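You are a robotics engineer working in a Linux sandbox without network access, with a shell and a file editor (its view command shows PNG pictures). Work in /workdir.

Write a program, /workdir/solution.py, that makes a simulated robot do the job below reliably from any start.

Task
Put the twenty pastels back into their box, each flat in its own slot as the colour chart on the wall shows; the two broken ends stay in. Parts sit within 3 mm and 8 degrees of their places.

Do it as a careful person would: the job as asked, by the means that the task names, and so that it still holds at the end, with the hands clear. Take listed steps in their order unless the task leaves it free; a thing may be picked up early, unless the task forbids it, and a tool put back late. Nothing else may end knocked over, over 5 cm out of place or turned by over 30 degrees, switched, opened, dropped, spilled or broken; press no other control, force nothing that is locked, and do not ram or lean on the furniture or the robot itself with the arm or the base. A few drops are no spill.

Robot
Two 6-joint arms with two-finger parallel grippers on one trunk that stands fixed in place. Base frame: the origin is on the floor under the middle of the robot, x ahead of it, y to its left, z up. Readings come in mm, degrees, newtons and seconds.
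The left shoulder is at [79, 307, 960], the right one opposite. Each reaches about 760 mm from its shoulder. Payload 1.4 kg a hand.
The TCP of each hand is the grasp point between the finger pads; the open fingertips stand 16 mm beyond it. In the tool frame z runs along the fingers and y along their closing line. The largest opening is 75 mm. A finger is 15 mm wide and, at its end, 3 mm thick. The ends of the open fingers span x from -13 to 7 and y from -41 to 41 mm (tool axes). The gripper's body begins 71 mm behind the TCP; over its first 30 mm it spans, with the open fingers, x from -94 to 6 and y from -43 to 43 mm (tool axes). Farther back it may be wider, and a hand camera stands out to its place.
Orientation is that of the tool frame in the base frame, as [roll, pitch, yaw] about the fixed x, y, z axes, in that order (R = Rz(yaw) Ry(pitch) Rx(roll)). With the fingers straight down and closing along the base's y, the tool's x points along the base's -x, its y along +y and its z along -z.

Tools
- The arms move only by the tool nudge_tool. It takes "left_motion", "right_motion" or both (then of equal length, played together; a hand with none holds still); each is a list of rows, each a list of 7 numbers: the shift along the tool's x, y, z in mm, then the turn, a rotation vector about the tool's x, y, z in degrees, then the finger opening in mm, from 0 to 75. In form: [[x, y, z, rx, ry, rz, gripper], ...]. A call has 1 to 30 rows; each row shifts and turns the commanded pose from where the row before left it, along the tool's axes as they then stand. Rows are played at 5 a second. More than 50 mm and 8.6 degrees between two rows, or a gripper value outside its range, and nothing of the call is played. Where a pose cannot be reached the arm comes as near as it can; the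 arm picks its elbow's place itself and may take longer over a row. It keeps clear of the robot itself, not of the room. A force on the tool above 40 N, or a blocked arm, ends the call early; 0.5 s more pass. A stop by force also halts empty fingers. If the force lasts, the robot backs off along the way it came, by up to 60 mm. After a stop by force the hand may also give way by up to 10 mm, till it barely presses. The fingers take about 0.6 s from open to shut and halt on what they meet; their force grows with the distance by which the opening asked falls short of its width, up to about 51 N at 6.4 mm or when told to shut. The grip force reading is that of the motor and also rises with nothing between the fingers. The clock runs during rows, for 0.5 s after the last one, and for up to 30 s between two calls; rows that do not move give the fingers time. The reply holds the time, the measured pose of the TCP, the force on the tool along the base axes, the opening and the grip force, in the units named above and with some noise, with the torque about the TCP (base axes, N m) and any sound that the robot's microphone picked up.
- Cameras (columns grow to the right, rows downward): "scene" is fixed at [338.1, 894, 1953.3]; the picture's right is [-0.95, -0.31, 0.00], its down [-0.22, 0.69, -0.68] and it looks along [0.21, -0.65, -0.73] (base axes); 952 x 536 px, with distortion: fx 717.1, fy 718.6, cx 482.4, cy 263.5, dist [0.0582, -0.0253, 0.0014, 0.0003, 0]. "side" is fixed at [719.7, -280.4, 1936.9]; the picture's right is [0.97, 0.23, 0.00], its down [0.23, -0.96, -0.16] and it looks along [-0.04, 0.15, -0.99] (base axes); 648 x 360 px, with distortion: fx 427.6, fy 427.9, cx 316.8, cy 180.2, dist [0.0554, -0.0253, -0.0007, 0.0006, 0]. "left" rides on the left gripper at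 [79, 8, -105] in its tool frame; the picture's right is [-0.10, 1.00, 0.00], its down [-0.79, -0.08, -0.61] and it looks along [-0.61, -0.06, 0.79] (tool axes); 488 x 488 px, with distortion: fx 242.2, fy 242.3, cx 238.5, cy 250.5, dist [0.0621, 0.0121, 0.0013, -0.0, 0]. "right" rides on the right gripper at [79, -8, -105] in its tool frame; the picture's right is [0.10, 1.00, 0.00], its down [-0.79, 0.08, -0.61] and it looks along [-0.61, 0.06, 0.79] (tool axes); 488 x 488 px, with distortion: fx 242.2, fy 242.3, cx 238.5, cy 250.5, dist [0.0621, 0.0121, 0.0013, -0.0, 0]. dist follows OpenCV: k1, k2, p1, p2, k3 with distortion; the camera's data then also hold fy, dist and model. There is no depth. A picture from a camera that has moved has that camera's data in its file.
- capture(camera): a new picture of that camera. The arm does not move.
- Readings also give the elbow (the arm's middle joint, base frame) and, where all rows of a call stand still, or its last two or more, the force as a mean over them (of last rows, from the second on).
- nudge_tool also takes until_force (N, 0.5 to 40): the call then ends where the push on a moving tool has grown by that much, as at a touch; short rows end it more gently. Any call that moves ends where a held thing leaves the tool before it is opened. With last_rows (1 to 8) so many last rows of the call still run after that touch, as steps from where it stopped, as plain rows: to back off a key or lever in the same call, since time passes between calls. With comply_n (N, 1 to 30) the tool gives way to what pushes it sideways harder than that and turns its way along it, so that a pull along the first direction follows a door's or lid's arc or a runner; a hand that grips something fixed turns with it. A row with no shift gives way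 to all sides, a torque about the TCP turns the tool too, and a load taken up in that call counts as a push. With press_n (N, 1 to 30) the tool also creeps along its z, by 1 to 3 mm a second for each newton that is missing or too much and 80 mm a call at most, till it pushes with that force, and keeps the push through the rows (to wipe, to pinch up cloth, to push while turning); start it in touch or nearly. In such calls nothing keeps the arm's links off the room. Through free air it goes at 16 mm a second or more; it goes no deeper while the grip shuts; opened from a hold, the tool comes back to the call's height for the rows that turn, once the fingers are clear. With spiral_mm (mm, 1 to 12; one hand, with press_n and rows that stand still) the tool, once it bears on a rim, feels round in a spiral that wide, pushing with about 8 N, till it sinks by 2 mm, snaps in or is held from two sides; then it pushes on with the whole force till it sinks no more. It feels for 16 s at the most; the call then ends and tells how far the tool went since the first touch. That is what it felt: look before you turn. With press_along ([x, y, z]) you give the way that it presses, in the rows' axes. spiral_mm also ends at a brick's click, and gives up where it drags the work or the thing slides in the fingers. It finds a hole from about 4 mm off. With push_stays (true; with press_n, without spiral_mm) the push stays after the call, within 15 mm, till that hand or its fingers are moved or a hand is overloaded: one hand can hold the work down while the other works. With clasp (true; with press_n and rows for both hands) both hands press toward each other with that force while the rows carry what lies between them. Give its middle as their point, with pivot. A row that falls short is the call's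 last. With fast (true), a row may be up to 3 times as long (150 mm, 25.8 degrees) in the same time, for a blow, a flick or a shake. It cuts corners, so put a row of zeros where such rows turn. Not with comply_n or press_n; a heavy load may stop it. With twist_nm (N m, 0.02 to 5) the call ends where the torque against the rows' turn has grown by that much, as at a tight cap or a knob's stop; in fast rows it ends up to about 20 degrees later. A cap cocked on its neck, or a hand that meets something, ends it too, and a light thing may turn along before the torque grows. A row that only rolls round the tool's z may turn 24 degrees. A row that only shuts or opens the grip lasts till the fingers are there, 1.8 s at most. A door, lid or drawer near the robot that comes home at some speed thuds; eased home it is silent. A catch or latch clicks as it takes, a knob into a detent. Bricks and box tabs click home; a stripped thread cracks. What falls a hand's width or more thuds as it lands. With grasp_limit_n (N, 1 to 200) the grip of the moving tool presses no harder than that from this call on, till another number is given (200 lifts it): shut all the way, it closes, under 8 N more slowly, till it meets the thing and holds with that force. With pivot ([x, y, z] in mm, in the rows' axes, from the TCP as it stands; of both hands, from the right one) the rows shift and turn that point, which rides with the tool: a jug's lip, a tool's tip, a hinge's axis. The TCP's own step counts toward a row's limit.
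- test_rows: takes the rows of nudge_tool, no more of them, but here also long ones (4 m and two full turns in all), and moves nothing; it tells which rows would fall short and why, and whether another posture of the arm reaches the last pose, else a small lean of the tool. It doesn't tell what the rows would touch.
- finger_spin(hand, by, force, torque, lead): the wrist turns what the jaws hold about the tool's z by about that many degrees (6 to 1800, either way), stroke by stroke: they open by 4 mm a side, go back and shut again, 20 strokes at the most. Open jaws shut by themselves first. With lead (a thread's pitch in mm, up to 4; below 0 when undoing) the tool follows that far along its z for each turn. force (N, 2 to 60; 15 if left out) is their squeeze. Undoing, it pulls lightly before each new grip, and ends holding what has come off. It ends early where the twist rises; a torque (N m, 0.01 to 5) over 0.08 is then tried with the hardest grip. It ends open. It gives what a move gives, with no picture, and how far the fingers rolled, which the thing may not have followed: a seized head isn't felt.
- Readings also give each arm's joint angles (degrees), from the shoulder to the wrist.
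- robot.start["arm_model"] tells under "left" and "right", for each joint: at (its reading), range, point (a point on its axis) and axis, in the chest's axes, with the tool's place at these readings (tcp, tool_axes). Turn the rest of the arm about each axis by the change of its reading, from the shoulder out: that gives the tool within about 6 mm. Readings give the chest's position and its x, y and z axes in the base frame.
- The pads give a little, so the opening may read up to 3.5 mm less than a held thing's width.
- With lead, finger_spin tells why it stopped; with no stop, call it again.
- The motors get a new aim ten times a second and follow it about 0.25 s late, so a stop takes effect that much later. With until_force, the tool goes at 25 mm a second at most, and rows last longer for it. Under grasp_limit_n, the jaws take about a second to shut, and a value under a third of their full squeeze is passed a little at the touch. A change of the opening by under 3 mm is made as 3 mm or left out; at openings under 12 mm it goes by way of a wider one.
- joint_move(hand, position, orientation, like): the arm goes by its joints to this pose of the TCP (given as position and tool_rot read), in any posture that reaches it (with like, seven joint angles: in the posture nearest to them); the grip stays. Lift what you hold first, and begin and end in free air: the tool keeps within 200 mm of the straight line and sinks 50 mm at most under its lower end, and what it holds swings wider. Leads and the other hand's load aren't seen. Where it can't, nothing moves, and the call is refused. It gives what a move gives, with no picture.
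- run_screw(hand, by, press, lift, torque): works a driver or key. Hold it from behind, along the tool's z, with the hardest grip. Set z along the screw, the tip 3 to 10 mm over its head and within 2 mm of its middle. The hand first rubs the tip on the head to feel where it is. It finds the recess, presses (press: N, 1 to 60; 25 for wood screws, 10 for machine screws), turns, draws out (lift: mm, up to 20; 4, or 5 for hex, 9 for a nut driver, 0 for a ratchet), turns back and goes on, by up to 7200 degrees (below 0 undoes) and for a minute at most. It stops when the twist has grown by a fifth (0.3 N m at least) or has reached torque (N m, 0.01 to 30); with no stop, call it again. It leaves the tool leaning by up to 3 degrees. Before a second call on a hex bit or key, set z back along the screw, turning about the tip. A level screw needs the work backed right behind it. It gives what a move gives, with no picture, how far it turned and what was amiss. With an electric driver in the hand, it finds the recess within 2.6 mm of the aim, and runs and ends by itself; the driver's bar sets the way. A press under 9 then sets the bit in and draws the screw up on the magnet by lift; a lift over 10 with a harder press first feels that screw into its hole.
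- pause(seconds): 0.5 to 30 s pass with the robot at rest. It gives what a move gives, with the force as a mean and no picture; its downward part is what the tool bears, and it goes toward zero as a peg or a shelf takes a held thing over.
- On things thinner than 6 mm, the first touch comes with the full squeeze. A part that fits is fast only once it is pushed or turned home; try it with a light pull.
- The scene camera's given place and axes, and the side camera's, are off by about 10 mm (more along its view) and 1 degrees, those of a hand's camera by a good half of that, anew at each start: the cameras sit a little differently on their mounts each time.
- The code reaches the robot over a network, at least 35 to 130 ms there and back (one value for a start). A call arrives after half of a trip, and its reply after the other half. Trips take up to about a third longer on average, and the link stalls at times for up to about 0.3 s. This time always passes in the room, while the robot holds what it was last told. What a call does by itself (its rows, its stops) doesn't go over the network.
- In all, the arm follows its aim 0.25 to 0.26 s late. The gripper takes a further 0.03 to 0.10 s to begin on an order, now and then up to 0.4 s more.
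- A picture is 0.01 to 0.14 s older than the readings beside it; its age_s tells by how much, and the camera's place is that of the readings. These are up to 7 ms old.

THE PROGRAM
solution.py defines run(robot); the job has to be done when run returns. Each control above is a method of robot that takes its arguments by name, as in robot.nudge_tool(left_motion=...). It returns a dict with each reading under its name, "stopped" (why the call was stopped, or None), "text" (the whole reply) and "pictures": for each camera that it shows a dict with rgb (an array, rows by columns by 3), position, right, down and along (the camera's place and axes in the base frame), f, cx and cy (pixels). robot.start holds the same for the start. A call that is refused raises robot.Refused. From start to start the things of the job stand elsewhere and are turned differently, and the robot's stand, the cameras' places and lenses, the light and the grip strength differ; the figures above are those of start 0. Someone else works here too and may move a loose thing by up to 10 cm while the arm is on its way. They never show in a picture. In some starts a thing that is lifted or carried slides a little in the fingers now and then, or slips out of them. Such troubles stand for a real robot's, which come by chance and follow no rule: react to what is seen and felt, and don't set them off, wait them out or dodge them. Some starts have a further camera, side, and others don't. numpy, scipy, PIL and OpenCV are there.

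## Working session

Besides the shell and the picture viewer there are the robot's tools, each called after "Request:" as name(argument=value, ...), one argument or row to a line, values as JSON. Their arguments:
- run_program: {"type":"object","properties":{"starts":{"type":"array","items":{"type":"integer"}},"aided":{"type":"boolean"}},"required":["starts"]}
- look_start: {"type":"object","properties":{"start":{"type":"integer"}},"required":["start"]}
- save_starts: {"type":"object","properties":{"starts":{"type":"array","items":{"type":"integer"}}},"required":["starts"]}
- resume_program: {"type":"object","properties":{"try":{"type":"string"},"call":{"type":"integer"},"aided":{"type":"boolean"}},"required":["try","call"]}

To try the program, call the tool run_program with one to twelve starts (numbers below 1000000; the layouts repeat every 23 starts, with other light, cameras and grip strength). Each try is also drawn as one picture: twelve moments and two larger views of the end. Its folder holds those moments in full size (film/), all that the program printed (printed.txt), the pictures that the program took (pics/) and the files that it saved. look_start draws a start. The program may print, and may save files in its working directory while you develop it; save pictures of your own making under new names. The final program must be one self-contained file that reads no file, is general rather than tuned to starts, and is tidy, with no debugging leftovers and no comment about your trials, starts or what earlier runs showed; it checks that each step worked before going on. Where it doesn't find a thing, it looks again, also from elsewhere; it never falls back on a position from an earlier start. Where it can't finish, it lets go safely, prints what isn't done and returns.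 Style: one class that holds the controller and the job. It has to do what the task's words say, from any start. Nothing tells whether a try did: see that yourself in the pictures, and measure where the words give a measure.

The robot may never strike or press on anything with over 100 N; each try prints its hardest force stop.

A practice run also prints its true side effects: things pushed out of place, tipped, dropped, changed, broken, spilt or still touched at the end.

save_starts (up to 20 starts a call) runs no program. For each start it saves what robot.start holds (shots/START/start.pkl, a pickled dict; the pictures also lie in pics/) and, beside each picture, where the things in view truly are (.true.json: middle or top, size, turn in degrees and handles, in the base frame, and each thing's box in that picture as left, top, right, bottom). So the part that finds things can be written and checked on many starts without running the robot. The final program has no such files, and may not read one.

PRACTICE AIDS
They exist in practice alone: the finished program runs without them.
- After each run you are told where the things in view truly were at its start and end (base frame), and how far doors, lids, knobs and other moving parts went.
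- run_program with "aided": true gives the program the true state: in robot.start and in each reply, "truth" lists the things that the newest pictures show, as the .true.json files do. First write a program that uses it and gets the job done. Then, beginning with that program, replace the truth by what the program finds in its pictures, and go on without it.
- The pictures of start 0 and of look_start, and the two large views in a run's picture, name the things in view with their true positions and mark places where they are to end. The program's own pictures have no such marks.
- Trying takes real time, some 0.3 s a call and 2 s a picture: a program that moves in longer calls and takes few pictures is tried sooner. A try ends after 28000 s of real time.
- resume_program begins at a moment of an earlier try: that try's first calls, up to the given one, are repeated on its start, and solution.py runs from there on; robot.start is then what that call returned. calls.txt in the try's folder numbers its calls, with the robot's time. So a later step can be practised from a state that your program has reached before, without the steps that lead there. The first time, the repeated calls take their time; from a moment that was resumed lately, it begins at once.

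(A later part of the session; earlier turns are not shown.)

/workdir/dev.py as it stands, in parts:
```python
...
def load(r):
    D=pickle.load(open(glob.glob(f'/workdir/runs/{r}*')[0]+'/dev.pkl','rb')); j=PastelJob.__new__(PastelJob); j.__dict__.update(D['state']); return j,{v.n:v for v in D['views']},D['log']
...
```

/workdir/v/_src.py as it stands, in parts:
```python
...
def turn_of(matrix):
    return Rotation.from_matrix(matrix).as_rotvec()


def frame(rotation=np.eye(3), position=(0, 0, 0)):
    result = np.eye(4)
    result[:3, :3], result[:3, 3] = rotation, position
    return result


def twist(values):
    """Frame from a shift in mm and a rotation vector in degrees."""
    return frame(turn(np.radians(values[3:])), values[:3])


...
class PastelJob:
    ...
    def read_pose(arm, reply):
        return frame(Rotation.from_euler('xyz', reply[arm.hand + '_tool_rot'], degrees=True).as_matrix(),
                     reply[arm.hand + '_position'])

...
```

```bash
cd /workdir && cat p3_pastel.py p4_box.py
```

```text
    # ------------------------------------------------------------------ seeing the pastels

    @staticmethod
    def log_tones(view):
        """Per pixel: log(red / green), log(green / blue) and log brightness."""
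        level = np.log(cv2.GaussianBlur(view.rgb.astype(np.float32), (0, 0), 0.7) + 6)
        return np.dstack([level[..., 0] - level[..., 1], level[..., 1] - level[..., 2], level.mean(2)])

    def wood_tone(self, view):
        tones = self.log_tones(view)
        wood = (view.clear > 0) & (np.abs(tones[..., :2] - view.arm.wood) < (0.2, 0.35)).all(2)
        return np.median(tones[wood], 0) if wood.sum() > 2000 else np.r_[view.arm.wood, 4.6]

    def tones(self, view):
        """The picture's tones, relative to the wood's in this camera."""
        if view.tones is None:
            view.tones = np.float32(self.log_tones(view) - np.r_[view.arm.wood, self.wood_tone(view)[2]])
        return view.tones

    @staticmethod
    def corners(length, worn=False):
        """The corners of a pastel; a worn one tapers toward its +x."""
        squares = [(x, y, z) for x in (-length / 2, length / 2 - 16 * worn) for y in (-5, 5) for z in (-5, 5)]
        rings = [(length / 2 - x, radius * np.cos(angle), radius * np.sin(angle))
                 for x, radius in ((8, 4.9), (3, 3.7), (0, 1.3)) for angle in np.arange(8) * np.pi / 4]
        return np.array(squares + rings * worn)

    def blobs(self, view, pastels, plane, half):
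        """For each of these pastels, the rough poses of the patches of its hue and size on a square of that plane."""
        tones, clear, grid = self.plan_view(view, self.tones(view), plane, (half, half), 1)
        way = grid - view.pose[:3, 3]
        clear &= np.hypot(way[..., 0], way[..., 1]) < -1.7 * way[..., 2]
        for pastel in pastels:
            off = np.linalg.norm((tones[..., :2] - pastel.colour[:2]) @ HUE_SCALE, axis=2)
            alike = (clear & (off < 0.45 * np.linalg.norm(pastel.colour[:2] @ HUE_SCALE))
                     & (np.abs(tones[..., 2] - pastel.colour[2] + 0.25) < 0.85))
            _, parts, sizes, _ = cv2.connectedComponentsWithStats(
                cv2.morphologyEx(np.uint8(alike), cv2.MORPH_OPEN, np.ones((4, 4))))
            for label in np.nonzero((sizes[:, 4] > 5 * pastel.length) & (sizes[:, 4] < 32 * pastel.length))[0]:
                part = parts == label
                points = grid[part][:, :2]
                spread, axes = np.linalg.eigh(np.cov(points.T))
                width, length = np.sqrt(12 * spread)
                if width < 28 and -14 < length - pastel.length < 20 and self.unlike(pastel, np.median(tones[part], 0)) < 6:
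                    yield pastel, flat(*points.mean(0), np.degrees(np.arctan2(axes[1, 1], axes[0, 1])), plane[2, 3])

    @staticmethod
    def unlike(pastel, colour, length=None):
        """How far a colour and a length are from this pastel's, counted in their usual scatter."""
        off = (colour - pastel.colour) / ((0.03, 0.04, 0.25) + (0.08, 0.08, 0) * np.abs(pastel.colour))
        return np.linalg.norm(np.r_[off, 0 if length is None else (length - pastel.length) / 2.5])

    def top_colour(self, view, pose, length):
        points = [(x, y, SIDE / 2) for x in np.linspace(-1, 1, 15) * (length / 2 - 7) for y in (-1.5, 0, 1.5)]
        column, row = np.clip(np.round(self.pixels(view, apply(pose, points))), 0, len(view.clear) - 1).astype(int).T
        seen = view.clear[row, column] > 0
        return np.median(self.tones(view)[row[seen], column[seen]], 0) if seen.sum() > 10 else None

    def outline_depth(self, view, pose, shape, where):
        """How many pixels these image points lie within the outline of a shape at this pose."""
        corners = self.pixels(view, apply(pose, shape))
        hull = corners[cv2.convexHull(corners.astype(np.float32), returnPoints=False)[:, 0]]
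        sides = np.roll(hull, -1, 0) - hull
        normals = sides[:, ::-1] * (-1, 1) / (np.linalg.norm(sides, axis=1)[:, None] + 1e-9)
        return (where @ normals.T - (hull * normals).sum(1)).min(1)

    def fit_pastel(self, view, pose, length, colour, spread, length_spread, worn=False):
        """Fit a pastel's outline to the pixels of its hue; spread says how freely its pose may change, axis by axis."""
        spread = np.r_[spread, length_spread]
        free = spread > 0
        change = np.zeros(7)
        for reach in (10, 5):
            start, shape = pose @ twist(change[:6]), self.corners(length + change[6], worn)
            corners = self.pixels(view, apply(start, shape))
            low, high = np.clip([corners.min(0) - reach, corners.max(0) + reach], 0, len(view.clear)).astype(int)
            where = np.stack(np.meshgrid(np.arange(low[0], high[0]), np.arange(low[1], high[1])), -1).reshape(-1, 2)
            where = where[view.clear[where[:, 1], where[:, 0]] > 0]
            depth = self.outline_depth(view, start, shape, where)
            where, depth = where[depth > -reach], depth[depth > -reach]
            if (depth > 0).sum() < 60 or (depth < -2).sum() < 60:
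                return None
            hue = self.tones(view)[where[:, 1], where[:, 0], :2] @ HUE_SCALE
            ground = np.median(hue[depth < -2], 0)
            step = colour[:2] @ HUE_SCALE - ground
            share = (hue - ground) @ step / (step @ step + 1e-6)
            stray = np.abs((hue - ground) @ (step[1], -step[0])) / (step @ step + 1e-6)
            share = np.clip(2.2 * share - 0.45, 0, 1) * (stray < 0.6)

            def misfit(x):
                change[free] = x
                inside = self.outline_depth(view, pose @ twist(change[:6]), self.corners(length + change[6], worn), where)
                return 0.5 + 0.5 * np.tanh(inside / (0.2 * reach)) - share, x / spread[free]

            error = misfit(fit(misfit, change[free], 1.0, 4, 0.02))[0]
        return Record(pose=pose @ twist(change[:6]), length=length + change[6], change=change,
                      misfit=(error ** 2).sum() / (depth > 0).sum(), shown=(depth > 0).sum() / cv2.contourArea(cv2.convexHull(np.float32(corners))))

    def sightings(self, view, pastels, ground):
        """Where things like these pastels lie in this view, on the table or, higher up, on the box."""
        found = []
        for pastel, pose in self.blobs(view, pastels, flat(*view.pose[:2, 3], 0, TABLE + ground + SIDE / 2), 300):
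            colour = self.top_colour(view, pose, pastel.length)
            on_box = self.box is not None and self.box_distance(self.box, pose[:3, 3]) < 0
            if colour is None or on_box != (ground > 0) or any(apart(seen.pose, pose) < 8 for seen in found):
                continue
            seen = self.fit_pastel(view, pose, pastel.length, colour, (5, 5, 0, 0, 0, 8), 10)
            if seen and seen.misfit < (0.4 if on_box else 0.2):
                seen.colour = self.top_colour(view, seen.pose, seen.length)
                way = view.pose[:3, 3] - seen.pose[:3, 3]
                seen.weight = (way[2] / np.linalg.norm(way)) ** 4 * seen.shown ** 2
                if seen.colour is not None and seen.shown > 0.8:
                    found.append(seen)
        return found

    def identify(self, views, ground=0.0):
        """Find the loose pastels in the views and note their poses; one that isn't seen keeps the pose it has."""
        pastels = [pastel for pastel in self.pastels if not pastel.home]
        groups = []
        for seen in sorted((s for view in views for s in self.sightings(view, pastels, ground)), key=lambda s: -s.weight):
            group = next((g for g in groups if apart(g[0].pose, seen.pose) < 11), None)
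            if group:
                group.append(seen)
            else:
                groups.append([seen])
        costs = np.full((len(pastels), len(groups) + len(pastels)), 5.0)
        for k, group in enumerate(groups):
            colour, length = np.median([s.colour for s in group[:5]], 0), np.median([s.length for s in group[:5]])
            unlike = np.array([self.unlike(pastel, colour, length) - 1.5 * self.lies_at(pastel, group[0].pose)
                               for pastel in self.pastels])
            costs[:, k] = (3 * unlike - 2 * unlike.min() + 1 / len(group))[[pastel.index for pastel in pastels]]
        for i, k in zip(*linear_sum_assignment(costs)):
            if k < len(groups):
                pastels[i].pose = groups[k][0].pose

    def lies_at(self, pastel, pose):
        known = self.box @ flat(*pastel.slot, 90, 0) if pastel.home else pastel.pose
        return known is not None and apart(known, pose) < 9 and abs(known[:2, 0] @ pose[:2, 0]) > 0.97

    def find_near(self, view, pastel):
        """The pastel's pose as seen from close by around where it was; None if it isn't there."""
        poses = [pose for _, pose in self.blobs(view, [pastel], flat(*pastel.pose[:2, 3], 0, pastel.pose[2, 3]), 70)]
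        for pose in sorted(poses, key=lambda pose: apart(pose, pastel.pose)) + [pastel.pose]:
            colour = self.top_colour(view, pose, pastel.length)
            seen = colour is not None and self.fit_pastel(view, pose, pastel.length, colour, (5, 5, 0, 0, 0, 8), 3)
            if (not seen or seen.misfit > 0.2 or self.unlike(pastel, colour, seen.length) > 4
                    or any(self.lies_at(other, seen.pose) for other in self.pastels if other is not pastel)):
                continue
            if pastel.worn:
                fits = [self.fit_pastel(view, seen.pose @ flat(0, 0, yaw, 0) @ flat(2, 0, 0, 0), pastel.size - 1, colour,
                                        (5, 5, 0, 0, 0, 8), 0.3, True) for yaw in (0, 180)]
                seen = min(filter(None, fits), key=lambda found: found.misfit, default=seen)
            return seen.pose @ flat(0, 0, 180 * (seen.pose[:2, 0] @ pastel.pose[:2, 0] < 0), 0)
        return None

    # ------------------------------------------------------------------ seeing the box and the table

    def table_map(self, views, height):
        """Tones of all views laid on one level plane, as a weighted mean, with each cell's place."""
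        total, weights = 0, 1e-6
        for view in views:
            tones, clear, grid = self.plan_view(view, self.tones(view), flat(560, 0, 0, height), (400, 660), 4)
            way = view.pose[:3, 3] - grid
            weight = clear * (way[..., 2] / np.linalg.norm(way, axis=2)) ** 6
            total, weights = total + np.clip(tones, -2, 2) * weight[..., None], weights + weight
        return total / weights[..., None], weights > 1e-3, grid

    def spot_box(self, views):
        """The rough pose of the box: the darkest oblong of its size that hasn't the wood's hue."""
        tones, seen, grid = self.table_map(views, TABLE + FOAM)
        dark = np.float32(seen * np.where((tones[..., 2] < -0.7) & (tones[..., 1] < -0.3) & (tones[..., 1] > -1.4), 1, -1))
        wood = np.float32(seen & (np.abs(tones[..., :2]) < (0.2, 0.3)).all(2))
        cells = np.stack(np.meshgrid(*[np.arange(-160, 161, 4)] * 2, indexing='ij'), -1)
        best = (-np.inf,)
        for yaw in range(-40, 41, 2):
            out = (np.abs(cells @ flat(0, 0, yaw)[:2, :2]) - BOX).max(2)
            score = (cv2.filter2D(dark, -1, np.float32(out < 0), borderType=cv2.BORDER_CONSTANT)
                     + cv2.filter2D(wood, -1, np.float32((out > 0) & (out < 24)), borderType=cv2.BORDER_CONSTANT))
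            best = max(best, (score.max(), yaw, score.argmax()))
        return flat(*grid.reshape(-1, 3)[best[2], :2], best[1])

    def box_edges(self, eye):
        """Points of the box's outline and of the empty slots' edges that show from this place, each with its way out."""
        points, normals = [], []

        def oblong(middle, half, height, counts):
            for axis in (0, 1):
                for normal in (np.eye(2)[axis], -np.eye(2)[axis]):
                    for part in np.linspace(-1, 1, 2 * counts[axis] + 1)[1::2]:
                        points.append(np.r_[middle + half * (normal + part * np.eye(2)[1 - axis]), height])
                        normals.append(np.r_[normal, 0])

        oblong(0, BOX, RIM, (14, 22))
        outline = len(points)
        for pastel in self.pastels:
            if not pastel.home:
                oblong(pastel.slot, np.array([SLOT_WIDTH, pastel.slot_length]) / 2, FOAM, (4, 1))
        points, normals = np.array(points), np.array(normals)
        outer = np.arange(len(points)) < outline
        facing = ((points - eye) * normals).sum(1)
        points[outer & (facing < 0), 2] = 0
        over_rim = points + (eye - points) * (RIM - FOAM) / (eye[2] - FOAM)
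        shows = outer | ((facing > 0.15 * eye[2]) & (np.abs(over_rim[:, :2]) < BOX - 4).all(1))
        return points[shows], normals[shows], outer[shows]

    def edge_profiles(self, view, box, offsets):
        """For each edge point in sight, how steeply the picture brightens outward at these offsets from it."""
        eye = apply(inverse(box), view.pose[:3, 3])
        points, normals, outer = self.box_edges(eye)
        along = np.cross((0, 0, 1), normals)
        where = self.pixels(view, apply(box, points[:, None, None] + offsets[:, None, None] * normals[:, None, None]
                                        + np.linspace(-3, 3, 5)[:, None] * along[:, None, None]))[..., ::-1].T
        clear = map_coordinates(view.clear, where, order=0).min(0).T > 0
        light = (view.rgb / np.float32(255)) ** GAMMA
        levels = np.where(outer[:, None], *[map_coordinates(image, where, order=1).mean(0).T
                                            for image in (light[..., 0], light.sum(2))])
        slope = gaussian_filter1d(levels, 2.0, order=1)
        contrast = slope / (gaussian_filter1d(levels, 4.0) + 0.003) * clear
        way = points - eye
        weight = np.minimum(1, 170 * eye[2] / (way ** 2).sum(1)) * clear[:, len(offsets) // 2]
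        lever = np.c_[normals[:, :2], np.radians(np.cross(points, normals)[:, 2])]
        keep = weight > 0.25
        return [part[keep] for part in (slope, contrast, weight, lever, outer, points, normals)]

    def fit_box(self, views, box, reach=12):
        """The box's pose from its edges, looked for this far around the given one; None where they don't fit."""
        step = 0.25
        offsets = np.arange(-reach - 10, reach + 10.1, step)
        _, contrast, weight, lever, outer = map(np.concatenate, list(zip(*[self.edge_profiles(v, box, offsets) for v in views]))[:5])
        if outer.sum() < 10:
            return None
        shifts = np.arange(-reach, reach + 0.1, 1.0)
        tries = np.stack(np.meshgrid(shifts, shifts, shifts[::2] / 3), -1).reshape(-1, 3)
        gain = maximum_filter1d(np.clip(contrast, 0, np.where(outer, 0.3, 0.1)[:, None]), 5) * weight[:, None]
        index = np.clip(np.round((tries @ lever.T - offsets[0]) / step), 0, len(offsets) - 1).astype(int)
        box = box @ flat(*tries[gain[np.arange(len(gain)), index].sum(1).argmax()], 0)
        for half in (2.5, 1.5, 1.5):
            offsets = np.arange(-half - 2, half + 2.1, step)
            slope, contrast, weight, lever, outer, points, normals = map(np.concatenate, zip(*[self.edge_profiles(v, box, offsets) for v in views]))
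            peak = 8 + slope[:, 8:-8].argmax(1)
            good = (peak > 8) & (peak < len(offsets) - 9) & (contrast[np.arange(len(peak)), peak] > np.where(outer, 0.1, 0.03))
            if good.sum() < 15:
                return None
            change = fit(lambda x: ((lever @ x - offsets[peak])[good] * weight[good], x / 5), np.zeros(3), 0.3, 4)
            box = box @ flat(*change, 0)
        agree = good & (np.abs(lever @ change - offsets[peak]) < 1)
        self.dbg = Record(points=points, normals=normals, outer=outer, good=good, off=offsets[peak] - lever @ change, weight=weight, agree=agree)
        return box if agree[outer].mean() > 0.4 and np.abs(lever[agree & outer, :2]).sum(0).min() >= 3 else None
```

```bash
cd /workdir && cat harness.py mk.py dev.py x4.py x5.py t51.py
```

```text
import pickle, time, traceback
np.set_printoptions(suppress=True, linewidth=220, formatter={'float': lambda x: f'{x:.2f}'})
class Spy:
    def __init__(s, robot): s.r=robot; s.start=robot.start; s.Refused=robot.Refused; s.log=[]; s.n=0; s.last=robot.start
    def __getattr__(s, name):
        def call(**k):
            r=getattr(s.r,name)(**k); s.n+=1
            s.log.append((s.n,name,k,{a:b for a,b in r.items() if a not in('pictures','text') and (a!='truth' or name=='capture')}))
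            if 'time_s' in r and name!='capture': s.last=r
            return r
        return call
class Dev(PastelJob):
    views=[]; marks={}
    def look(s, arm):
        v=PastelJob.look(s,arm); v.n=s.robot.n; v.truth=s.robot.log[-1][3].get('truth'); v.box=getattr(s,'box',None); v.homes=[p.home for p in s.pastels]; v.held=arm.held and (arm.held.pastel.index,arm.held.pose.copy()); v.width=arm.width; s.views.append(v); return v
    def say(s,*a): print(f'[{s.robot.n} {s.robot.last.get("time_s",0):.0f}s]',*[f'{x:.2f}' if isinstance(x,float) else x for x in a])
    def rep(s,arm,entry,what):
        hold=arm.held.pose@flat(0,0,arm.held.grasp.turn,0); P=inverse(s.box)@arm.tip@hold; off=apply(P@inverse(entry.pose),entry.point)-entry.point
        s.say('  ',what,'gaps',-off[:2]*entry.corner,'depth',-off[2],'mid',P[2,3],'rot',np.degrees(turn_of(P[:3,:3]@entry.pose[:3,:3].T)),'e',arm.aim-arm.q)
    def state(s): return {k:v for k,v in s.__dict__.items() if k not in('robot','dbg')}
    def mark(s): s.marks[s.robot.n]=pickle.dumps(s.state())
    def dump(s):
        for v in s.views: v.tones=None
        pickle.dump(dict(views=s.views,log=s.robot.log,state=s.state(),marks=s.marks),open('dev.pkl','wb'))
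def run(robot):
    if RESUME: j=Dev.__new__(Dev); j.robot=Spy(robot)
    else: j=Dev(Spy(robot))
    try:
        if RESUME:
            import base64,zlib; j.robot.n=RESUME[0]; j.__dict__.update(pickle.loads(zlib.decompress(base64.b64decode(RESUME[1]))))
        experiment(j)
    except Exception: traceback.print_exc(file=__import__('sys').stdout)
    finally: j.dump()
import sys,pickle,base64,zlib
from dev import source
s=source()+open('harness.py').read()+open(sys.argv[1]).read()
R=None
if len(sys.argv)>2:
    n=int(sys.argv[3]); R=(n,base64.b64encode(zlib.compress(pickle.load(open(sys.argv[2]+'/dev.pkl','rb'))['marks'][n])).decode())
s+=f'\nRESUME={R!r}\n'; compile(s,'s','exec'); open('solution.py','w').write(s)
import pickle,sys,time,glob,os
from PIL import Image
def source():
    parts=sorted(glob.glob('/workdir/p[0-9]*_*.py')); s=open(parts[0]).read()
    s=s.replace("\n\n\ndef turn(vector)","\n"+open('/workdir/consts.py').read()+"\n\ndef turn(vector)",1)
    return s+''.join(open(p).read() for p in parts[1:])
open('/workdir/v/_src.py','w').write(source()); exec(compile(source(),'/workdir/v/_src.py','exec'))
np.set_printoptions(suppress=True,linewidth=220,formatter={'float':lambda x:f'{x:6.2f}'})
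def oldlog(path):
    L=pickle.load(open(path+'/log.pkl','rb')); j=PastelJob.__new__(PastelJob); j.robot=Record(start=L[0][2]); j.arms=[j.make_arm(h) for h in HANDS]
    import kin
    V=[]; last=L[0][2]; C=None; A={h:kin.Arm(last,h) for h in HANDS}
    for n,k,r in L:
        if 'left_position' in r: last=r; C=k.get('C')
        for a in j.arms:
            if n=='capture' and a.hand in r['pictures']:
                q=j.refine_joints(a,j.read_joints(a,last),j.picture_pose(r['pictures'][a.hand])@inverse(a.mount)); qc=np.degrees(A[a.hand].ik(C[a.hand],np.radians(q))[0]); sl=np.tanh((q-qc)/.3)
                V.append(Record(arm=a,q=q,qc=qc,slack=sl,rgb=r['pictures'][a.hand]['rgb'],pose=j.camera_pose(a,q),truth=r.get('truth'),width=last[a.hand+'_gripper_width']))
    for a in j.arms:
        j.find_fingers(a,[v for v in V if v.arm is a and v.width>70][:12])
    for v in V: v.clear=j.clear_mask(v.arm,v.width); v.pose=j.camera_pose(v.arm,v.q,v.slack)
    return j,V
def show(ims,name='a',cols=None):
    if isinstance(ims,list):
        cols=cols or len(ims); ims=ims+[ims[0]*0]*(-len(ims)%cols); ims=np.vstack([np.hstack(ims[i:i+cols]) for i in range(0,len(ims),cols)])
    Image.fromarray(np.clip(ims,0,255).astype(np.uint8)).save(f'/workdir/v/{name}.png')
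RUNS=[f'runs/007_start{s}' for s in range(101,109)]+['runs/006_start0','runs/006_start35']
def truth_of(V):
    T={}
    for v in V:
        for t in v.truth or []: T[t['name'].replace(' pastel','')]=t
    return T
def calibrated(r):
    if not os.path.exists(r+'/cal.pkl'):
        j,V=oldlog(r); W=j.calibrate([v for v in V if v.width>70][:24]); pickle.dump((j.arms,W,j.dbg),open(r+'/cal.pkl','wb'))
    j=PastelJob.__new__(PastelJob); j.arms,W,j.dbg=pickle.load(open(r+'/cal.pkl','rb')); return j,W
def prep(j,W):
    for a in j.arms:
        a.wood=np.array([.39,.56]); U=[v for v in W if v.arm is a]
        a.wood=np.median([j.wood_tone(v)[:2] for v in U],0)
        for v in U: v.tones=None
def similarity(A,B):
    M,_=cv2.estimateAffinePartial2D(np.float32(A),np.float32(B),method=cv2.LMEDS); return M
def outline(im,j,v,pose,L,z=1,col=(255,255,255),off=(0,0)):
    c=(j.pixels(v,apply(pose,j.corners(L)))+.5-off)*z-.5; cv2.polylines(im,[np.round(cv2.convexHull(c.astype(np.float32))*16).astype(np.int32)],True,col,1,cv2.LINE_AA,4); return tuple(c.max(0).astype(int))
def mkp(j): j.pastels=[Record(name=n,colour=np.array(c),length=L,slot=np.array([x,y],float),slot_length=sl,home=False,pose=None) for n,c,L,x,y,sl in CHART]
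def load(r):
    D=pickle.load(open(glob.glob(f'/workdir/runs/{r}*')[0]+'/dev.pkl','rb')); j=PastelJob.__new__(PastelJob); j.__dict__.update(D['state']); return j,{v.n:v for v in D['views']},D['log']
def bright(im,g=.6): return (255*(im/255)**g).astype(np.uint8)
def trace(j,L):
    C={}; Q={}; out=[]
    for n,name,k,r in L:
        if name=='joint_move': C[k['hand']]=frame(Rotation.from_euler('xyz',k['orientation'],degrees=True).as_matrix(),k['position'])
        for a in j.arms:
            rows=k.get(a.hand+'_motion')
            if rows:
                A=[j.ideal_joints(a,C[a.hand])]
                for row in rows: C[a.hand]=C[a.hand]@twist(row[:6]); A.append(j.ideal_joints(a,C[a.hand]))
                out.append(Record(n=n,arm=a,aims=np.array(A),q0=Q[a.hand],q=j.ideal_joints(a,j.read_pose(a,r)),r=r))
            if a.hand+'_position' in r and name!='capture': Q[a.hand]=j.ideal_joints(a,j.read_pose(a,r))
    return out

def experiment(j): j.run()

def experiment(j):
    for p,q in zip(j.pastels,PastelJob.fresh()): p.__dict__.update({**q.__dict__,'pose':p.pose,'home':p.home})
    j.busy,j.box_lost=j.arms[0],False
    for a in j.arms: a.lag=LAG; j.jump(a,a.q)
    j.fill_box(); j.return_box(); j.withdraw()
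PastelJob.fresh=staticmethod(lambda:[Record(index=k, name=name, colour=np.array(colour), length=length, worn=name == 'black',size=min(slot_length - 1.4, length + 5), slot=np.array([x, y]), slot_length=slot_length,pose=None, last=None, home=False, tries=0) for k, (name, colour, length, x, y, slot_length) in enumerate(CHART)])
from dev import *
j,V,L=load(sys.argv[1]); a0,a1=int(sys.argv[2]),int(sys.argv[3])
T={t.n:t for t in trace(j,L)}
for n,name,k,r in L:
    if not a0<=n<=a1: continue
    ex=[(a,b) for a,b in r.items() if not any(a.endswith(x) for x in('_position','tool_rot','wrist_force','_torque','gripper_width','gripper_force','joint angles','_elbow','time_s','chest position','chest axes','truth','z of')) and b is not None]
    if n in T:
        t=T[n]; d=np.sign(t.aims[-1]-t.aims[max(-6,-len(t.aims))]); rows=np.array(k[t.arm.hand+'_motion'])
        print(n,t.arm.hand[0],len(rows),'aim',t.aims[-1].round(0).astype(int),'res',t.aims[-1]-t.q-LAG*d,'max',np.linalg.norm(rows[:,:3],axis=1).max().round(),np.linalg.norm(rows[:,3:6],axis=1).max().round(1),'q3min %.0f q4max %.0f'%(t.aims[:,2].min(),t.aims[:,3].max()),ex or '')
    elif name!='capture': print(n,name,ex)
```

```bash
cd /workdir && python3 t51.py 014 144 235 | cut -c1-170
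```

```text
145 joint_move []
146 joint_move []
147 l 20 aim [-13  25 119  41  91   9] res [  0.02   2.06  -0.45   0.20  -0.71  -0.15] max 35.0 3.3 q3min 31 q4max 87 [('left_mean force', [0.29, -0.29, 1.74]), ('right_m
149 l 9 aim [-13  29 121  35  90  11] res [ -0.10  -0.44  -0.13   0.17   0.20   0.12] max 13.0 1.8 q3min 118 q4max 42 
150 l 5 aim [-13  23 117  42  91  10] res [  0.38  -0.01  -0.01  -0.37  -0.69   0.62] max 23.0 2.0 q3min 117 q4max 42 
151 l 9 aim [-14  29 121  35  91  11] res [ -0.00  -0.38  -0.31   0.09  -0.24   0.04] max 14.0 3.3 q3min 117 q4max 42 
152 l 5 aim [-13  23 118  42  91  10] res [ -0.25   0.11  -0.30   0.09   0.71   0.62] max 22.0 2.1 q3min 118 q4max 42 
153 l 9 aim [-14  29 121  35  90  11] res [  0.22   0.00  -0.57   0.32   0.34   0.27] max 14.0 3.0 q3min 118 q4max 42 
154 l 7 aim [-13  28 120  36  91  10] res [ -0.14  -0.08   0.00   0.06  -0.10  -0.04] max 8.0 1.5 q3min 120 q4max 36 [('left_mean force', [0.1, 0.01, -0.19]), ('right_mea
155 l 6 aim [-13  21 117  44  91  10] res [ -0.33   0.11   0.03  -0.27  -0.62   0.47] max 15.0 1.0 q3min 117 q4max 44 
156 l 19 aim [ 44  61  53  63 105 -41] res [ -0.59   0.05   1.16   0.25   0.07  -0.26] max 31.0 7.3 q3min 50 q4max 67 [('left_mean force', [-2.96, 2.41, 1.28]), ('right_m
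158 l 9 aim [ 43  63  55  59 105 -42] res [  0.01   0.47  -1.04   0.57   0.13  -0.12] max 17.0 2.2 q3min 53 q4max 64 
159 l 3 aim [ 44  59  52  64 104 -42] res [ -0.32  -0.71  -0.02  -0.28   0.64  -0.53] max 34.0 2.5 q3min 52 q4max 64 
160 l 9 aim [ 43  63  55  59 105 -41] res [ -0.09   0.14  -0.03   0.06   0.03   0.01] max 25.0 3.3 q3min 52 q4max 64 
161 l 3 aim [ 44  60  51  64 104 -42] res [ -0.34  -0.56  -0.13  -0.42   0.66   0.57] max 35.0 2.7 q3min 51 q4max 64 
163 l 9 aim [ 45  64  54  60 105 -42] res [  0.02   0.46  -0.58   0.18   0.19  -0.19] max 19.0 3.2 q3min 51 q4max 64 
164 l 3 aim [ 44  60  51  64 104 -42] res [  0.26  -0.54  -0.27  -0.28   0.57  -0.57] max 34.0 3.0 q3min 51 q4max 64 
165 l 9 aim [ 45  64  54  60 105 -42] res [ -0.08   0.21  -0.30   0.07  -0.01  -0.16] max 23.0 3.8 q3min 51 q4max 64 
166 l 3 aim [ 44  60  51  64 104 -42] res [  0.34  -0.50  -0.30  -0.06   0.63  -0.52] max 34.0 2.8 q3min 51 q4max 64 
167 l 9 aim [ 45  64  54  60 105 -41] res [ -0.09   0.18  -0.51  -0.12   0.06  -0.20] max 20.0 2.1 q3min 51 q4max 64 
168 l 3 aim [ 44  60  51  65 104 -42] res [  0.41  -0.07  -0.93   0.04   0.65   0.60] max 33.0 1.8 q3min 51 q4max 65 
169 l 9 aim [ 45  64  54  60 105 -42] res [ -0.11   0.07  -0.07  -0.10  -0.08  -0.18] max 16.0 3.0 q3min 51 q4max 65 
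170 l 3 aim [ 44  60  51  64 104 -42] res [  0.31  -0.89   0.48  -0.80   0.59  -0.49] max 33.0 2.7 q3min 51 q4max 64 
171 l 9 aim [ 44  64  54  60 105 -41] res [ -0.45   0.49   0.06  -0.86   0.14   0.09] max 21.0 3.4 q3min 51 q4max 64 
172 l 3 aim [ 45  60  51  64 104 -42] res [ -0.30  -0.30  -0.95   0.19   0.58   0.50] max 38.0 2.7 q3min 51 q4max 64 
174 l 9 aim [ 44  64  54  60 105 -43] res [  0.08   0.36  -0.90   0.12   0.11   0.18] max 25.0 3.3 q3min 51 q4max 64 
175 l 3 aim [ 44  60  51  64 104 -42] res [ -0.33  -0.66   0.38  -0.31   0.60  -0.59] max 33.0 2.1 q3min 51 q4max 64 
176 l 9 aim [ 45  64  54  60 105 -41] res [  0.00   0.12  -0.43  -0.01   0.14   0.05] max 20.0 2.1 q3min 51 q4max 64 
177 l 21 aim [-13  25 119  40  91   9] res [  0.20   0.12  -0.98   0.39   0.32  -0.10] max 31.0 7.3 q3min 48 q4max 68 [('left_mean force', [0.04, -0.65, 2.44]), ('right_m
178 l 9 aim [-13  29 121  34  90  11] res [  0.16   0.30  -0.68  -0.34  -0.01   0.27] max 14.0 1.9 q3min 119 q4max 41 
179 l 3 aim [-13  27 121  36  91  10] res [  0.49   1.14   0.92  -0.78  -0.80   0.63] max 10.0 0.9 q3min 121 q4max 36 [('left_mean force', [1.83, 0.54, -0.03]), ('right_m
180 l 6 aim [-13  21 118  44  91  10] res [  0.33   0.33  -0.42   0.03  -0.62   0.52] max 15.0 1.1 q3min 118 q4max 44 
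181 l 13 aim [-11  50  76  59  91 -12] res [ -0.23   0.17   0.87   0.49  -0.55  -0.03] max 36.0 2.7 q3min 72 q4max 64 [('left_mean force', [-1.46, -0.18, 2.1]), ('right_m
183 l 9 aim [-10  52  79  54  90 -14] res [ -0.02   0.09  -0.67   0.37  -0.05  -0.03] max 13.0 2.6 q3min 76 q4max 60 
184 l 7 aim [-11  51  78  54  91 -13] res [  0.09   0.15  -0.24   0.20  -0.07  -0.11] max 11.0 1.6 q3min 78 q4max 54 [('left_mean force', [2.57, 0.43, 0.39]), ('right_mea
185 l 5 aim [-11  46  75  61  91 -13] res [  0.29   0.00  -0.87   0.29  -0.64  -0.42] max 19.0 1.2 q3min 75 q4max 61 
186 l 17 aim [ 39  53  70  73  79 -48] res [ -0.46   0.11  -0.78   0.67  -0.09  -0.18] max 29.0 6.7 q3min 67 q4max 77 [('left_mean force', [-1.23, 0.67, 1.66]), ('right_m
188 l 9 aim [ 38  54  73  69  79 -49] res [ -0.02   0.55  -0.95   0.54  -0.03  -0.17] max 10.0 2.4 q3min 69 q4max 73 
189 l 3 aim [ 38  49  71  73  80 -48] res [ -0.34   0.21  -0.71   0.26  -0.49  -0.56] max 31.0 2.4 q3min 71 q4max 73 
190 l 9 aim [ 38  54  72  69  79 -49] res [ -0.21   0.41   0.19   0.83  -0.19  -0.29] max 22.0 3.5 q3min 71 q4max 73 
191 l 3 aim [ 38  50  70  73  80 -48] res [ -0.16  -0.40  -0.04  -0.01  -0.39  -0.38] max 28.0 1.9 q3min 70 q4max 73 
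192 l 9 aim [ 38  54  73  69  79 -48] res [ -0.14   0.27  -0.60   0.63   0.15   0.01] max 13.0 3.0 q3min 70 q4max 73 
193 l 3 aim [ 38  50  70  73  80 -48] res [ -0.37   0.08  -0.55   0.31  -0.57   0.43] max 31.0 3.1 q3min 70 q4max 73 
194 l 9 aim [ 38  54  73  69  81 -49] res [ -0.06   0.73  -1.20   0.69  -0.08  -0.19] max 15.0 1.8 q3min 70 q4max 73 
195 l 3 aim [ 38  49  71  73  80 -48] res [ -0.31  -0.06  -0.58   0.11   0.60  -0.55] max 32.0 2.3 q3min 71 q4max 73 
196 l 9 aim [ 38  54  72  69  81 -49] res [ -0.28   0.67  -0.02  -0.70   0.15  -0.40] max 25.0 3.5 q3min 71 q4max 73 
197 l 3 aim [ 38  50  71  74  80 -48] res [ -0.20  -0.45  -0.07  -0.22   0.81  -0.52] max 31.0 0.8 q3min 71 q4max 74 
198 l 9 aim [ 38  54  73  69  81 -49] res [ -0.03   0.50  -1.09   0.68  -0.22  -0.21] max 15.0 1.8 q3min 71 q4max 74 
199 l 3 aim [ 38  49  71  73  80 -48] res [ -0.34  -0.34  -0.14  -0.04   0.62  -0.58] max 31.0 2.1 q3min 71 q4max 73 
200 l 9 aim [ 38  54  73  69  79 -49] res [ -0.18   0.30  -0.79   0.72  -0.08  -0.25] max 13.0 2.0 q3min 71 q4max 73 
201 l 3 aim [ 38  50  71  73  80 -48] res [ -0.33  -0.17  -0.42   0.15  -0.56  -0.60] max 31.0 2.5 q3min 71 q4max 73 
202 l 9 aim [ 38  54  73  69  79 -49] res [ -0.15   0.61  -1.47   1.01  -0.02  -0.21] max 13.0 2.0 q3min 71 q4max 73 
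203 l 6 aim [ 38  52  73  67  82 -48] res [ -0.53   1.27   0.76   0.21  -0.05  -0.46] max 11.0 3.0 q3min 73 q4max 69 
204 l 15 aim [ 38  55  73  66  81 -48] res [  0.26   1.29  -1.70  -1.52   0.35   0.33] max 7.0 2.5 q3min 73 q4max 67 
205 l 3 aim [ 38  53  73  66  82 -48] res [ -0.40   1.33  -1.09  -0.93  -0.68  -0.64] max 15.0 1.2 q3min 73 q4max 66 [('left_mean force', [1.56, -1.34, 1.54]), ('right_me
206 l 3 aim [ 38  50  71  70  82 -48] res [ -0.27  -0.22  -0.55   0.04  -0.62  -0.54] max 20.0 1.0 q3min 71 q4max 70 
207 l 9 aim [ 39  54  74  65  81 -47] res [  0.11   0.72  -0.55  -0.24  -0.28   0.02] max 16.0 2.1 q3min 71 q4max 70 
208 l 4 aim [ 38  49  70  72  82 -48] res [  0.22   0.39  -1.16   0.47  -0.72   0.42] max 36.0 2.4 q3min 70 q4max 72 
209 l 14 aim [ 20  21 124  40  91 -19] res [  0.02   2.58  -1.01   0.33  -0.20   0.13] max 32.0 4.4 q3min 70 q4max 72 [('left_mean force', [0.41, -0.4, 1.75]), ('right_me
211 l 9 aim [ 19  26 126  33  90 -18] res [ -0.35  -0.15  -0.77   0.42  -0.07  -0.25] max 8.0 3.3 q3min 124 q4max 40 
212 l 5 aim [ 20  19 124  40  91 -19] res [ -0.21  -0.05  -0.14  -0.34  -0.54   0.56] max 19.0 2.3 q3min 124 q4max 40 
213 l 9 aim [ 19  26 126  33  90 -20] res [ -0.30  -0.07  -0.73   0.16  -0.16  -0.34] max 10.0 1.9 q3min 124 q4max 40 
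214 l 7 aim [ 20  24 126  34  90 -19] res [ -0.04   0.01  -0.25   0.11   0.06  -0.04] max 6.0 1.1 q3min 126 q4max 34 [('left_mean force', [1.8, -0.84, -0.15]), ('right_me
215 l 6 aim [ 20  18 123  43  91 -19] res [ -0.24   0.48  -0.62  -0.01  -0.61  -0.58] max 13.0 0.8 q3min 123 q4max 43 
216 l 16 aim [ 47  56  64  58 105 -38] res [ -0.32   0.09  -0.10   0.57   0.14  -0.10] max 27.0 4.1 q3min 62 q4max 62 [('left_mean force', [-3.13, 3.77, 0.44]), ('right_m
218 l 9 aim [ 47  57  66  55 105 -40] res [ -0.13   0.50  -1.25   0.70   0.06  -0.26] max 17.0 2.5 q3min 64 q4max 59 
219 l 3 aim [ 47  53  65  58 105 -39] res [ -0.25  -0.15  -0.33  -0.02   0.63  -0.54] max 32.0 2.4 q3min 65 q4max 58 
220 l 9 aim [ 47  57  65  55 105 -40] res [ -0.16   0.37  -0.45   0.34   0.07  -0.24] max 30.0 3.1 q3min 65 q4max 58 
221 l 3 aim [ 47  53  65  59 105 -39] res [ -0.25   0.17  -1.20   0.53   0.62  -0.54] max 28.0 1.1 q3min 65 q4max 59 
223 l 9 aim [ 47  58  65  55 105 -38] res [ -0.16   0.40  -0.40   0.17   0.15  -0.10] max 24.0 4.1 q3min 65 q4max 59 
224 l 3 aim [ 47  53  64  59 104 -39] res [ -0.23  -0.19  -1.02   0.51   0.59   0.53] max 28.0 1.8 q3min 64 q4max 59 
226 l 9 aim [ 47  58  65  55 105 -40] res [ -0.09   0.39  -0.44   0.31   0.21  -0.30] max 31.0 3.1 q3min 64 q4max 59 
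227 l 3 aim [ 47  53  64  59 104 -39] res [ -0.30  -0.08  -0.96   0.10   0.54  -0.50] max 28.0 1.3 q3min 64 q4max 59 
229 l 9 aim [ 47  58  65  55 105 -39] res [ -0.24   0.56  -0.80   0.39  -0.04  -0.08] max 30.0 3.3 q3min 64 q4max 59 
230 l 3 aim [ 48  53  64  59 105 -39] res [ -0.30  -0.09  -0.93   0.30   0.58  -0.52] max 28.0 1.0 q3min 64 q4max 59 
232 l 9 aim [ 47  58  65  55 105 -38] res [ -0.20   0.46  -0.60   0.45   0.05  -0.31] max 28.0 4.6 q3min 64 q4max 59 
233 l 3 aim [ 47  53  64  59 105 -38] res [ -0.32  -0.30  -0.58  -0.04   0.55   0.54] max 28.0 1.6 q3min 64 q4max 59 
235 l 9 aim [ 47  58  65  55 105 -40] res [ -0.21   0.79  -1.05   0.89  -0.04  -0.12] max 31.0 3.6 q3min 64 q4max 59 
```

```bash
cd /workdir && cat > t52.py <<'EOF'
from dev import *
j,V,L=load(sys.argv[1])
hand=sys.argv[2] if len(sys.argv)>2 else 'left'
a=[x for x in j.arms if x.hand==hand][0]
C=None
for n,name,k,r in L:
    if name=='joint_move' and k['hand']==hand:
        c=frame(Rotation.from_euler('xyz',k['orientation'],degrees=True).as_matrix(),k['position']); C=[c.copy() for _ in range(3)]
    rows=k.get(hand+'_motion')
    if rows and C is not None:
        for row in rows:
            s=frame(position=row[:3]); t=twist([0,0,0,*row[3:6]]); h=twist([0,0,0,*(np.array(row[3:6])/2)])
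            C[0]=C[0]@s@t; C[1]=C[1]@t@s; C[2]=C[2]@h@s@h
        if len(rows)>=9 and n%3==0:
            m=j.read_pose(a,r)
            print(n,len(rows),*[(c[:3,3]-m[:3,3]).round(1) for c in C], np.degrees(turn_of(C[0][:3,:3]@m[:3,:3].T)).round(1))
EOF
python3 t52.py 014 | cut -c1-150 | head -90
```

```text
147 20 [ -2.80   0.60  -5.60] [-21.90  -6.20  -4.80] [-12.40  -2.70  -5.20] [ -0.10   0.60   0.80]
153 9 [ -3.50  -1.80  -6.50] [-24.90  -9.80  -3.50] [-14.30  -5.70  -5.00] [ -0.50   0.90   1.10]
156 19 [  2.10   3.90 -10.00] [-62.60 -17.70 -12.20] [-30.10  -7.50 -11.10] [  1.20   0.10  -0.60]
165 9 [ -2.40   1.90 -13.20] [-71.80 -11.80 -12.70] [-36.90  -5.50 -12.90] [  1.50   0.50  -1.00]
171 9 [  3.20   9.10 -17.30] [-69.70   1.20 -15.60] [-33.10   4.60 -16.40] [  1.10  -0.00   1.60]
174 9 [  2.20   4.60 -12.00] [-71.80  -1.30  -9.00] [-34.70   1.10 -10.40] [  1.20   0.10  -0.10]
177 21 [ -0.90  -0.80  -6.10] [-117.30 -24.30  -7.70] [-59.20 -12.50  -6.90] [ -0.50   0.60   0.70]
183 9 [ -2.40  -4.70 -10.00] [-119.70 -35.20 -10.60] [-61.20 -19.80 -10.30] [ -0.90   0.80  -1.00]
186 17 [ -2.90   0.60  -9.30] [-156.30 -18.10  -1.80] [-79.90  -9.10  -5.60] [ -0.10   1.40  -0.50]
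192 9 [ -3.20   4.40 -10.30] [-160.50 -13.70  -1.50] [-82.20  -5.00  -6.00] [  0.70   1.50   1.30]
198 9 [  0.70   5.10 -10.70] [-159.10 -11.20   1.00] [-79.50  -3.40  -4.90] [  0.90   0.80  -0.50]
204 15 [ -0.70   0.50 -14.70] [-163.40 -14.50  -1.90] [-82.40  -7.40  -8.40] [  0.40   1.10  -0.10]
207 9 [ -6.80  -2.80 -14.80] [-170.30 -17.50  -1.40] [-88.80 -10.50  -8.20] [  0.10   1.50   0.30]
213 9 [ -1.30   1.70  -5.90] [-179.20 -18.50   9.00] [-90.60  -8.70   1.50] [ -0.70   0.80  -0.20]
216 16 [  4.30  -1.50  -4.90] [-188.30 -29.20   8.60] [-92.30 -15.70   1.90] [  0.60  -0.60  -0.70]
237 9 [  8.40   0.70  -6.40] [-191.90 -15.50  18.70] [-92.10  -7.80   6.10] [  0.20  -1.00   1.10]
240 9 [  6.10   2.90  -8.60] [-195.10 -12.50  18.00] [-94.90  -5.20   4.70] [  0.80  -0.10  -0.10]
252 9 [ -1.60  -6.90  -5.50] [-228.80 -22.70  22.80] [-115.60 -15.00   8.60] [ -0.90   0.50   0.20]
255 30 [  1.30  -0.50  -2.00] [-240.30 -23.20  26.10] [-119.80 -12.20  12.00] [  1.10   0.70  -2.00]
258 9 [  0.60   3.30 -13.60] [-250.70 -22.30  13.40] [-125.30  -9.90  -0.10] [  0.20   1.20  -0.40]
282 18 [ -0.30  -0.60  -2.40] [-284.60 -31.70  27.10] [-142.80 -16.40  12.20] [ -0.10   0.60   0.70]
288 9 [  1.40   3.70  -8.00] [-298.70 -31.90  23.50] [-148.90 -14.50   7.60] [  0.80   0.30  -0.20]
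324 9 [  6.70  -5.30  -5.40] [-367.10 -48.00  28.50] [-180.60 -27.00  11.30] [ -0.50  -0.40  -1.10]
357 9 [ -0.90 -10.30 -17.10] [-466.10 -40.50  26.30] [-234.10 -25.60   4.40] [ -0.90   0.70   0.40]
360 14 [  0.60  -1.10  -3.30] [-457.10 -47.80  40.60] [-229.10 -24.80  18.40] [  0.60   0.80   0.90]
366 9 [ 15.00  -5.70  -4.10] [-444.80 -54.80  44.30] [-215.80 -30.70  19.90] [ -0.50  -2.00   0.70]
378 9 [ -2.30  -6.70  -6.60] [-467.10 -51.30  46.80] [-235.50 -29.40  19.80] [ -0.80   0.80  -0.90]
384 9 [ 13.40  -7.20  -4.60] [-453.70 -52.20  54.60] [-221.00 -30.10  24.70] [ -0.60  -1.80   0.50]
390 13 [  4.40  -1.10   3.70] [-463.60 -45.00  63.80] [-230.40 -23.50  33.50] [  0.60   0.50  -1.10]
396 9 [ 16.00  -4.70 -14.40] [-453.60 -43.80  48.00] [-219.60 -24.70  16.50] [  0.90  -2.20   0.40]
402 9 [  1.90  -7.90  -9.00] [-465.40 -45.00  57.90] [-232.50 -26.90  24.10] [ -0.60  -0.00   0.40]
408 12 [  1.30   0.90  -4.60] [-466.10 -30.00  63.20] [-233.10 -15.00  29.00] [  0.60   0.60   1.20]
414 9 [  7.60  -1.70  -4.10] [-464.10 -31.60  65.80] [-229.00 -17.10  30.50] [  0.90  -0.60   0.50]
426 9 [ -2.40  -6.80  -8.10] [-477.50 -30.10  64.80] [-240.60 -19.00  28.00] [ -0.80   0.80  -0.70]
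432 9 [  0.70   3.30  -7.60] [-479.30 -19.80  68.50] [-240.00  -8.80  30.10] [  0.70   0.70   1.20]
438 13 [  3.10  -1.40   0.30] [-478.90 -22.80  79.20] [-238.60 -12.60  39.40] [  0.70   0.40  -0.80]
444 9 [ 13.30 -10.60 -13.40] [-471.70 -30.70  68.90] [-229.90 -21.20  27.40] [ -0.80  -2.20  -0.80]
450 9 [ 10.30  -2.30  -3.90] [-475.60 -22.10  81.50] [-233.30 -12.70  38.50] [  0.50  -1.10   0.60]
456 20 [  0.50   3.90  -3.70] [-486.50 -12.30  82.50] [-243.60  -4.70  39.00] [  0.60   0.40   1.50]
462 9 [ 16.60   6.40 -14.10] [-475.90  -4.80  77.40] [-230.30   0.30  31.20] [  1.40  -2.20   1.80]
474 9 [ -2.60  -0.40 -13.60] [-497.80 -11.50  83.90] [-250.80  -6.50  34.70] [  0.90   1.10  -1.20]
480 9 [ -3.00   1.90 -13.10] [-505.60  -8.50  89.40] [-254.90  -3.80  37.70] [ -0.40   1.30   1.50]
483 21 [  2.90   0.70  -4.30] [-518.30  -2.30  96.90] [-258.40  -1.50  45.90] [  1.20  -0.00  -0.70]
489 9 [  9.20  -6.90 -11.60] [-531.80  -5.70  90.70] [-262.00  -6.80  39.10] [ -1.00  -1.00  -1.10]
492 10 [  8.80  -8.10  22.30] [-555.30  -6.50 129.90] [-273.90  -8.00  75.80] [ -1.90  -2.90  -0.90]
498 9 [  7.60   3.90  -5.10] [-581.30   3.30 111.90] [-287.60   3.20  52.90] [  0.40  -0.30  -0.00]
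504 9 [ -1.30   6.30 -12.80] [-601.10  11.20 111.60] [-302.00   8.30  48.90] [  1.10   1.20   1.40]
507 21 [  1.00   0.10  -8.20] [-613.90   8.00 116.60] [-307.20   3.50  53.70] [  1.20   0.50  -0.80]
534 26 [  2.00   3.00  -5.50] [-644.50  25.60 137.90] [-322.10  13.90  65.60] [  0.00   0.50   1.10]
546 17 [ -4.40  -1.50   4.30] [-718.00 -14.20 164.10] [-362.20  -8.20  83.60] [  0.30   0.50   0.90]
552 30 [  3.50   0.70  -7.30] [-762.90 -28.50 154.60] [-380.40 -15.20  73.00] [ -0.10   0.90   1.60]
555 9 [  5.90  -5.70  -4.70] [-765.40 -26.00 157.30] [-380.30 -17.10  75.70] [ -0.80  -0.80  -0.80]
561 9 [  6.20   1.10  -5.10] [-776.10 -13.10 162.70] [-385.50  -7.30  78.10] [ -0.60  -0.30   0.10]
567 9 [ -4.00   3.40 -47.20] [-779.50   1.40 126.00] [-392.40   1.40  38.80] [  2.90   0.80  -2.60]
570 14 [  4.60  -0.00  -7.50] [-754.10  11.70 168.90] [-375.30   4.60  80.00] [  0.40   0.40   1.10]
576 9 [ 15.60   4.20 -11.40] [-748.90  20.10 168.20] [-367.20  10.90  77.70] [  0.30  -2.10   0.10]
591 9 [ 10.90  -2.20  -7.80] [-769.60  28.70 190.30] [-380.00  12.00  90.70] [ -1.10  -0.50  -0.20]
597 9 [  7.30  -1.60  -7.40] [-779.30  32.90 191.00] [-386.70  14.40  91.30] [ -0.70   0.20   1.10]
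600 16 [ -3.10   1.60 -16.80] [-842.20  29.00 184.30] [-423.40  14.90  83.20] [  0.50   1.00   0.90]
606 19 [ -5.70  -2.40   8.50] [-785.10  35.40 222.30] [-396.20  15.90 115.00] [  0.40   0.20  -0.70]
621 17 [  6.80  -3.00  -1.30] [-801.70  21.50 219.00] [-398.10   8.30 108.50] [ -0.30  -0.50  -0.20]
```

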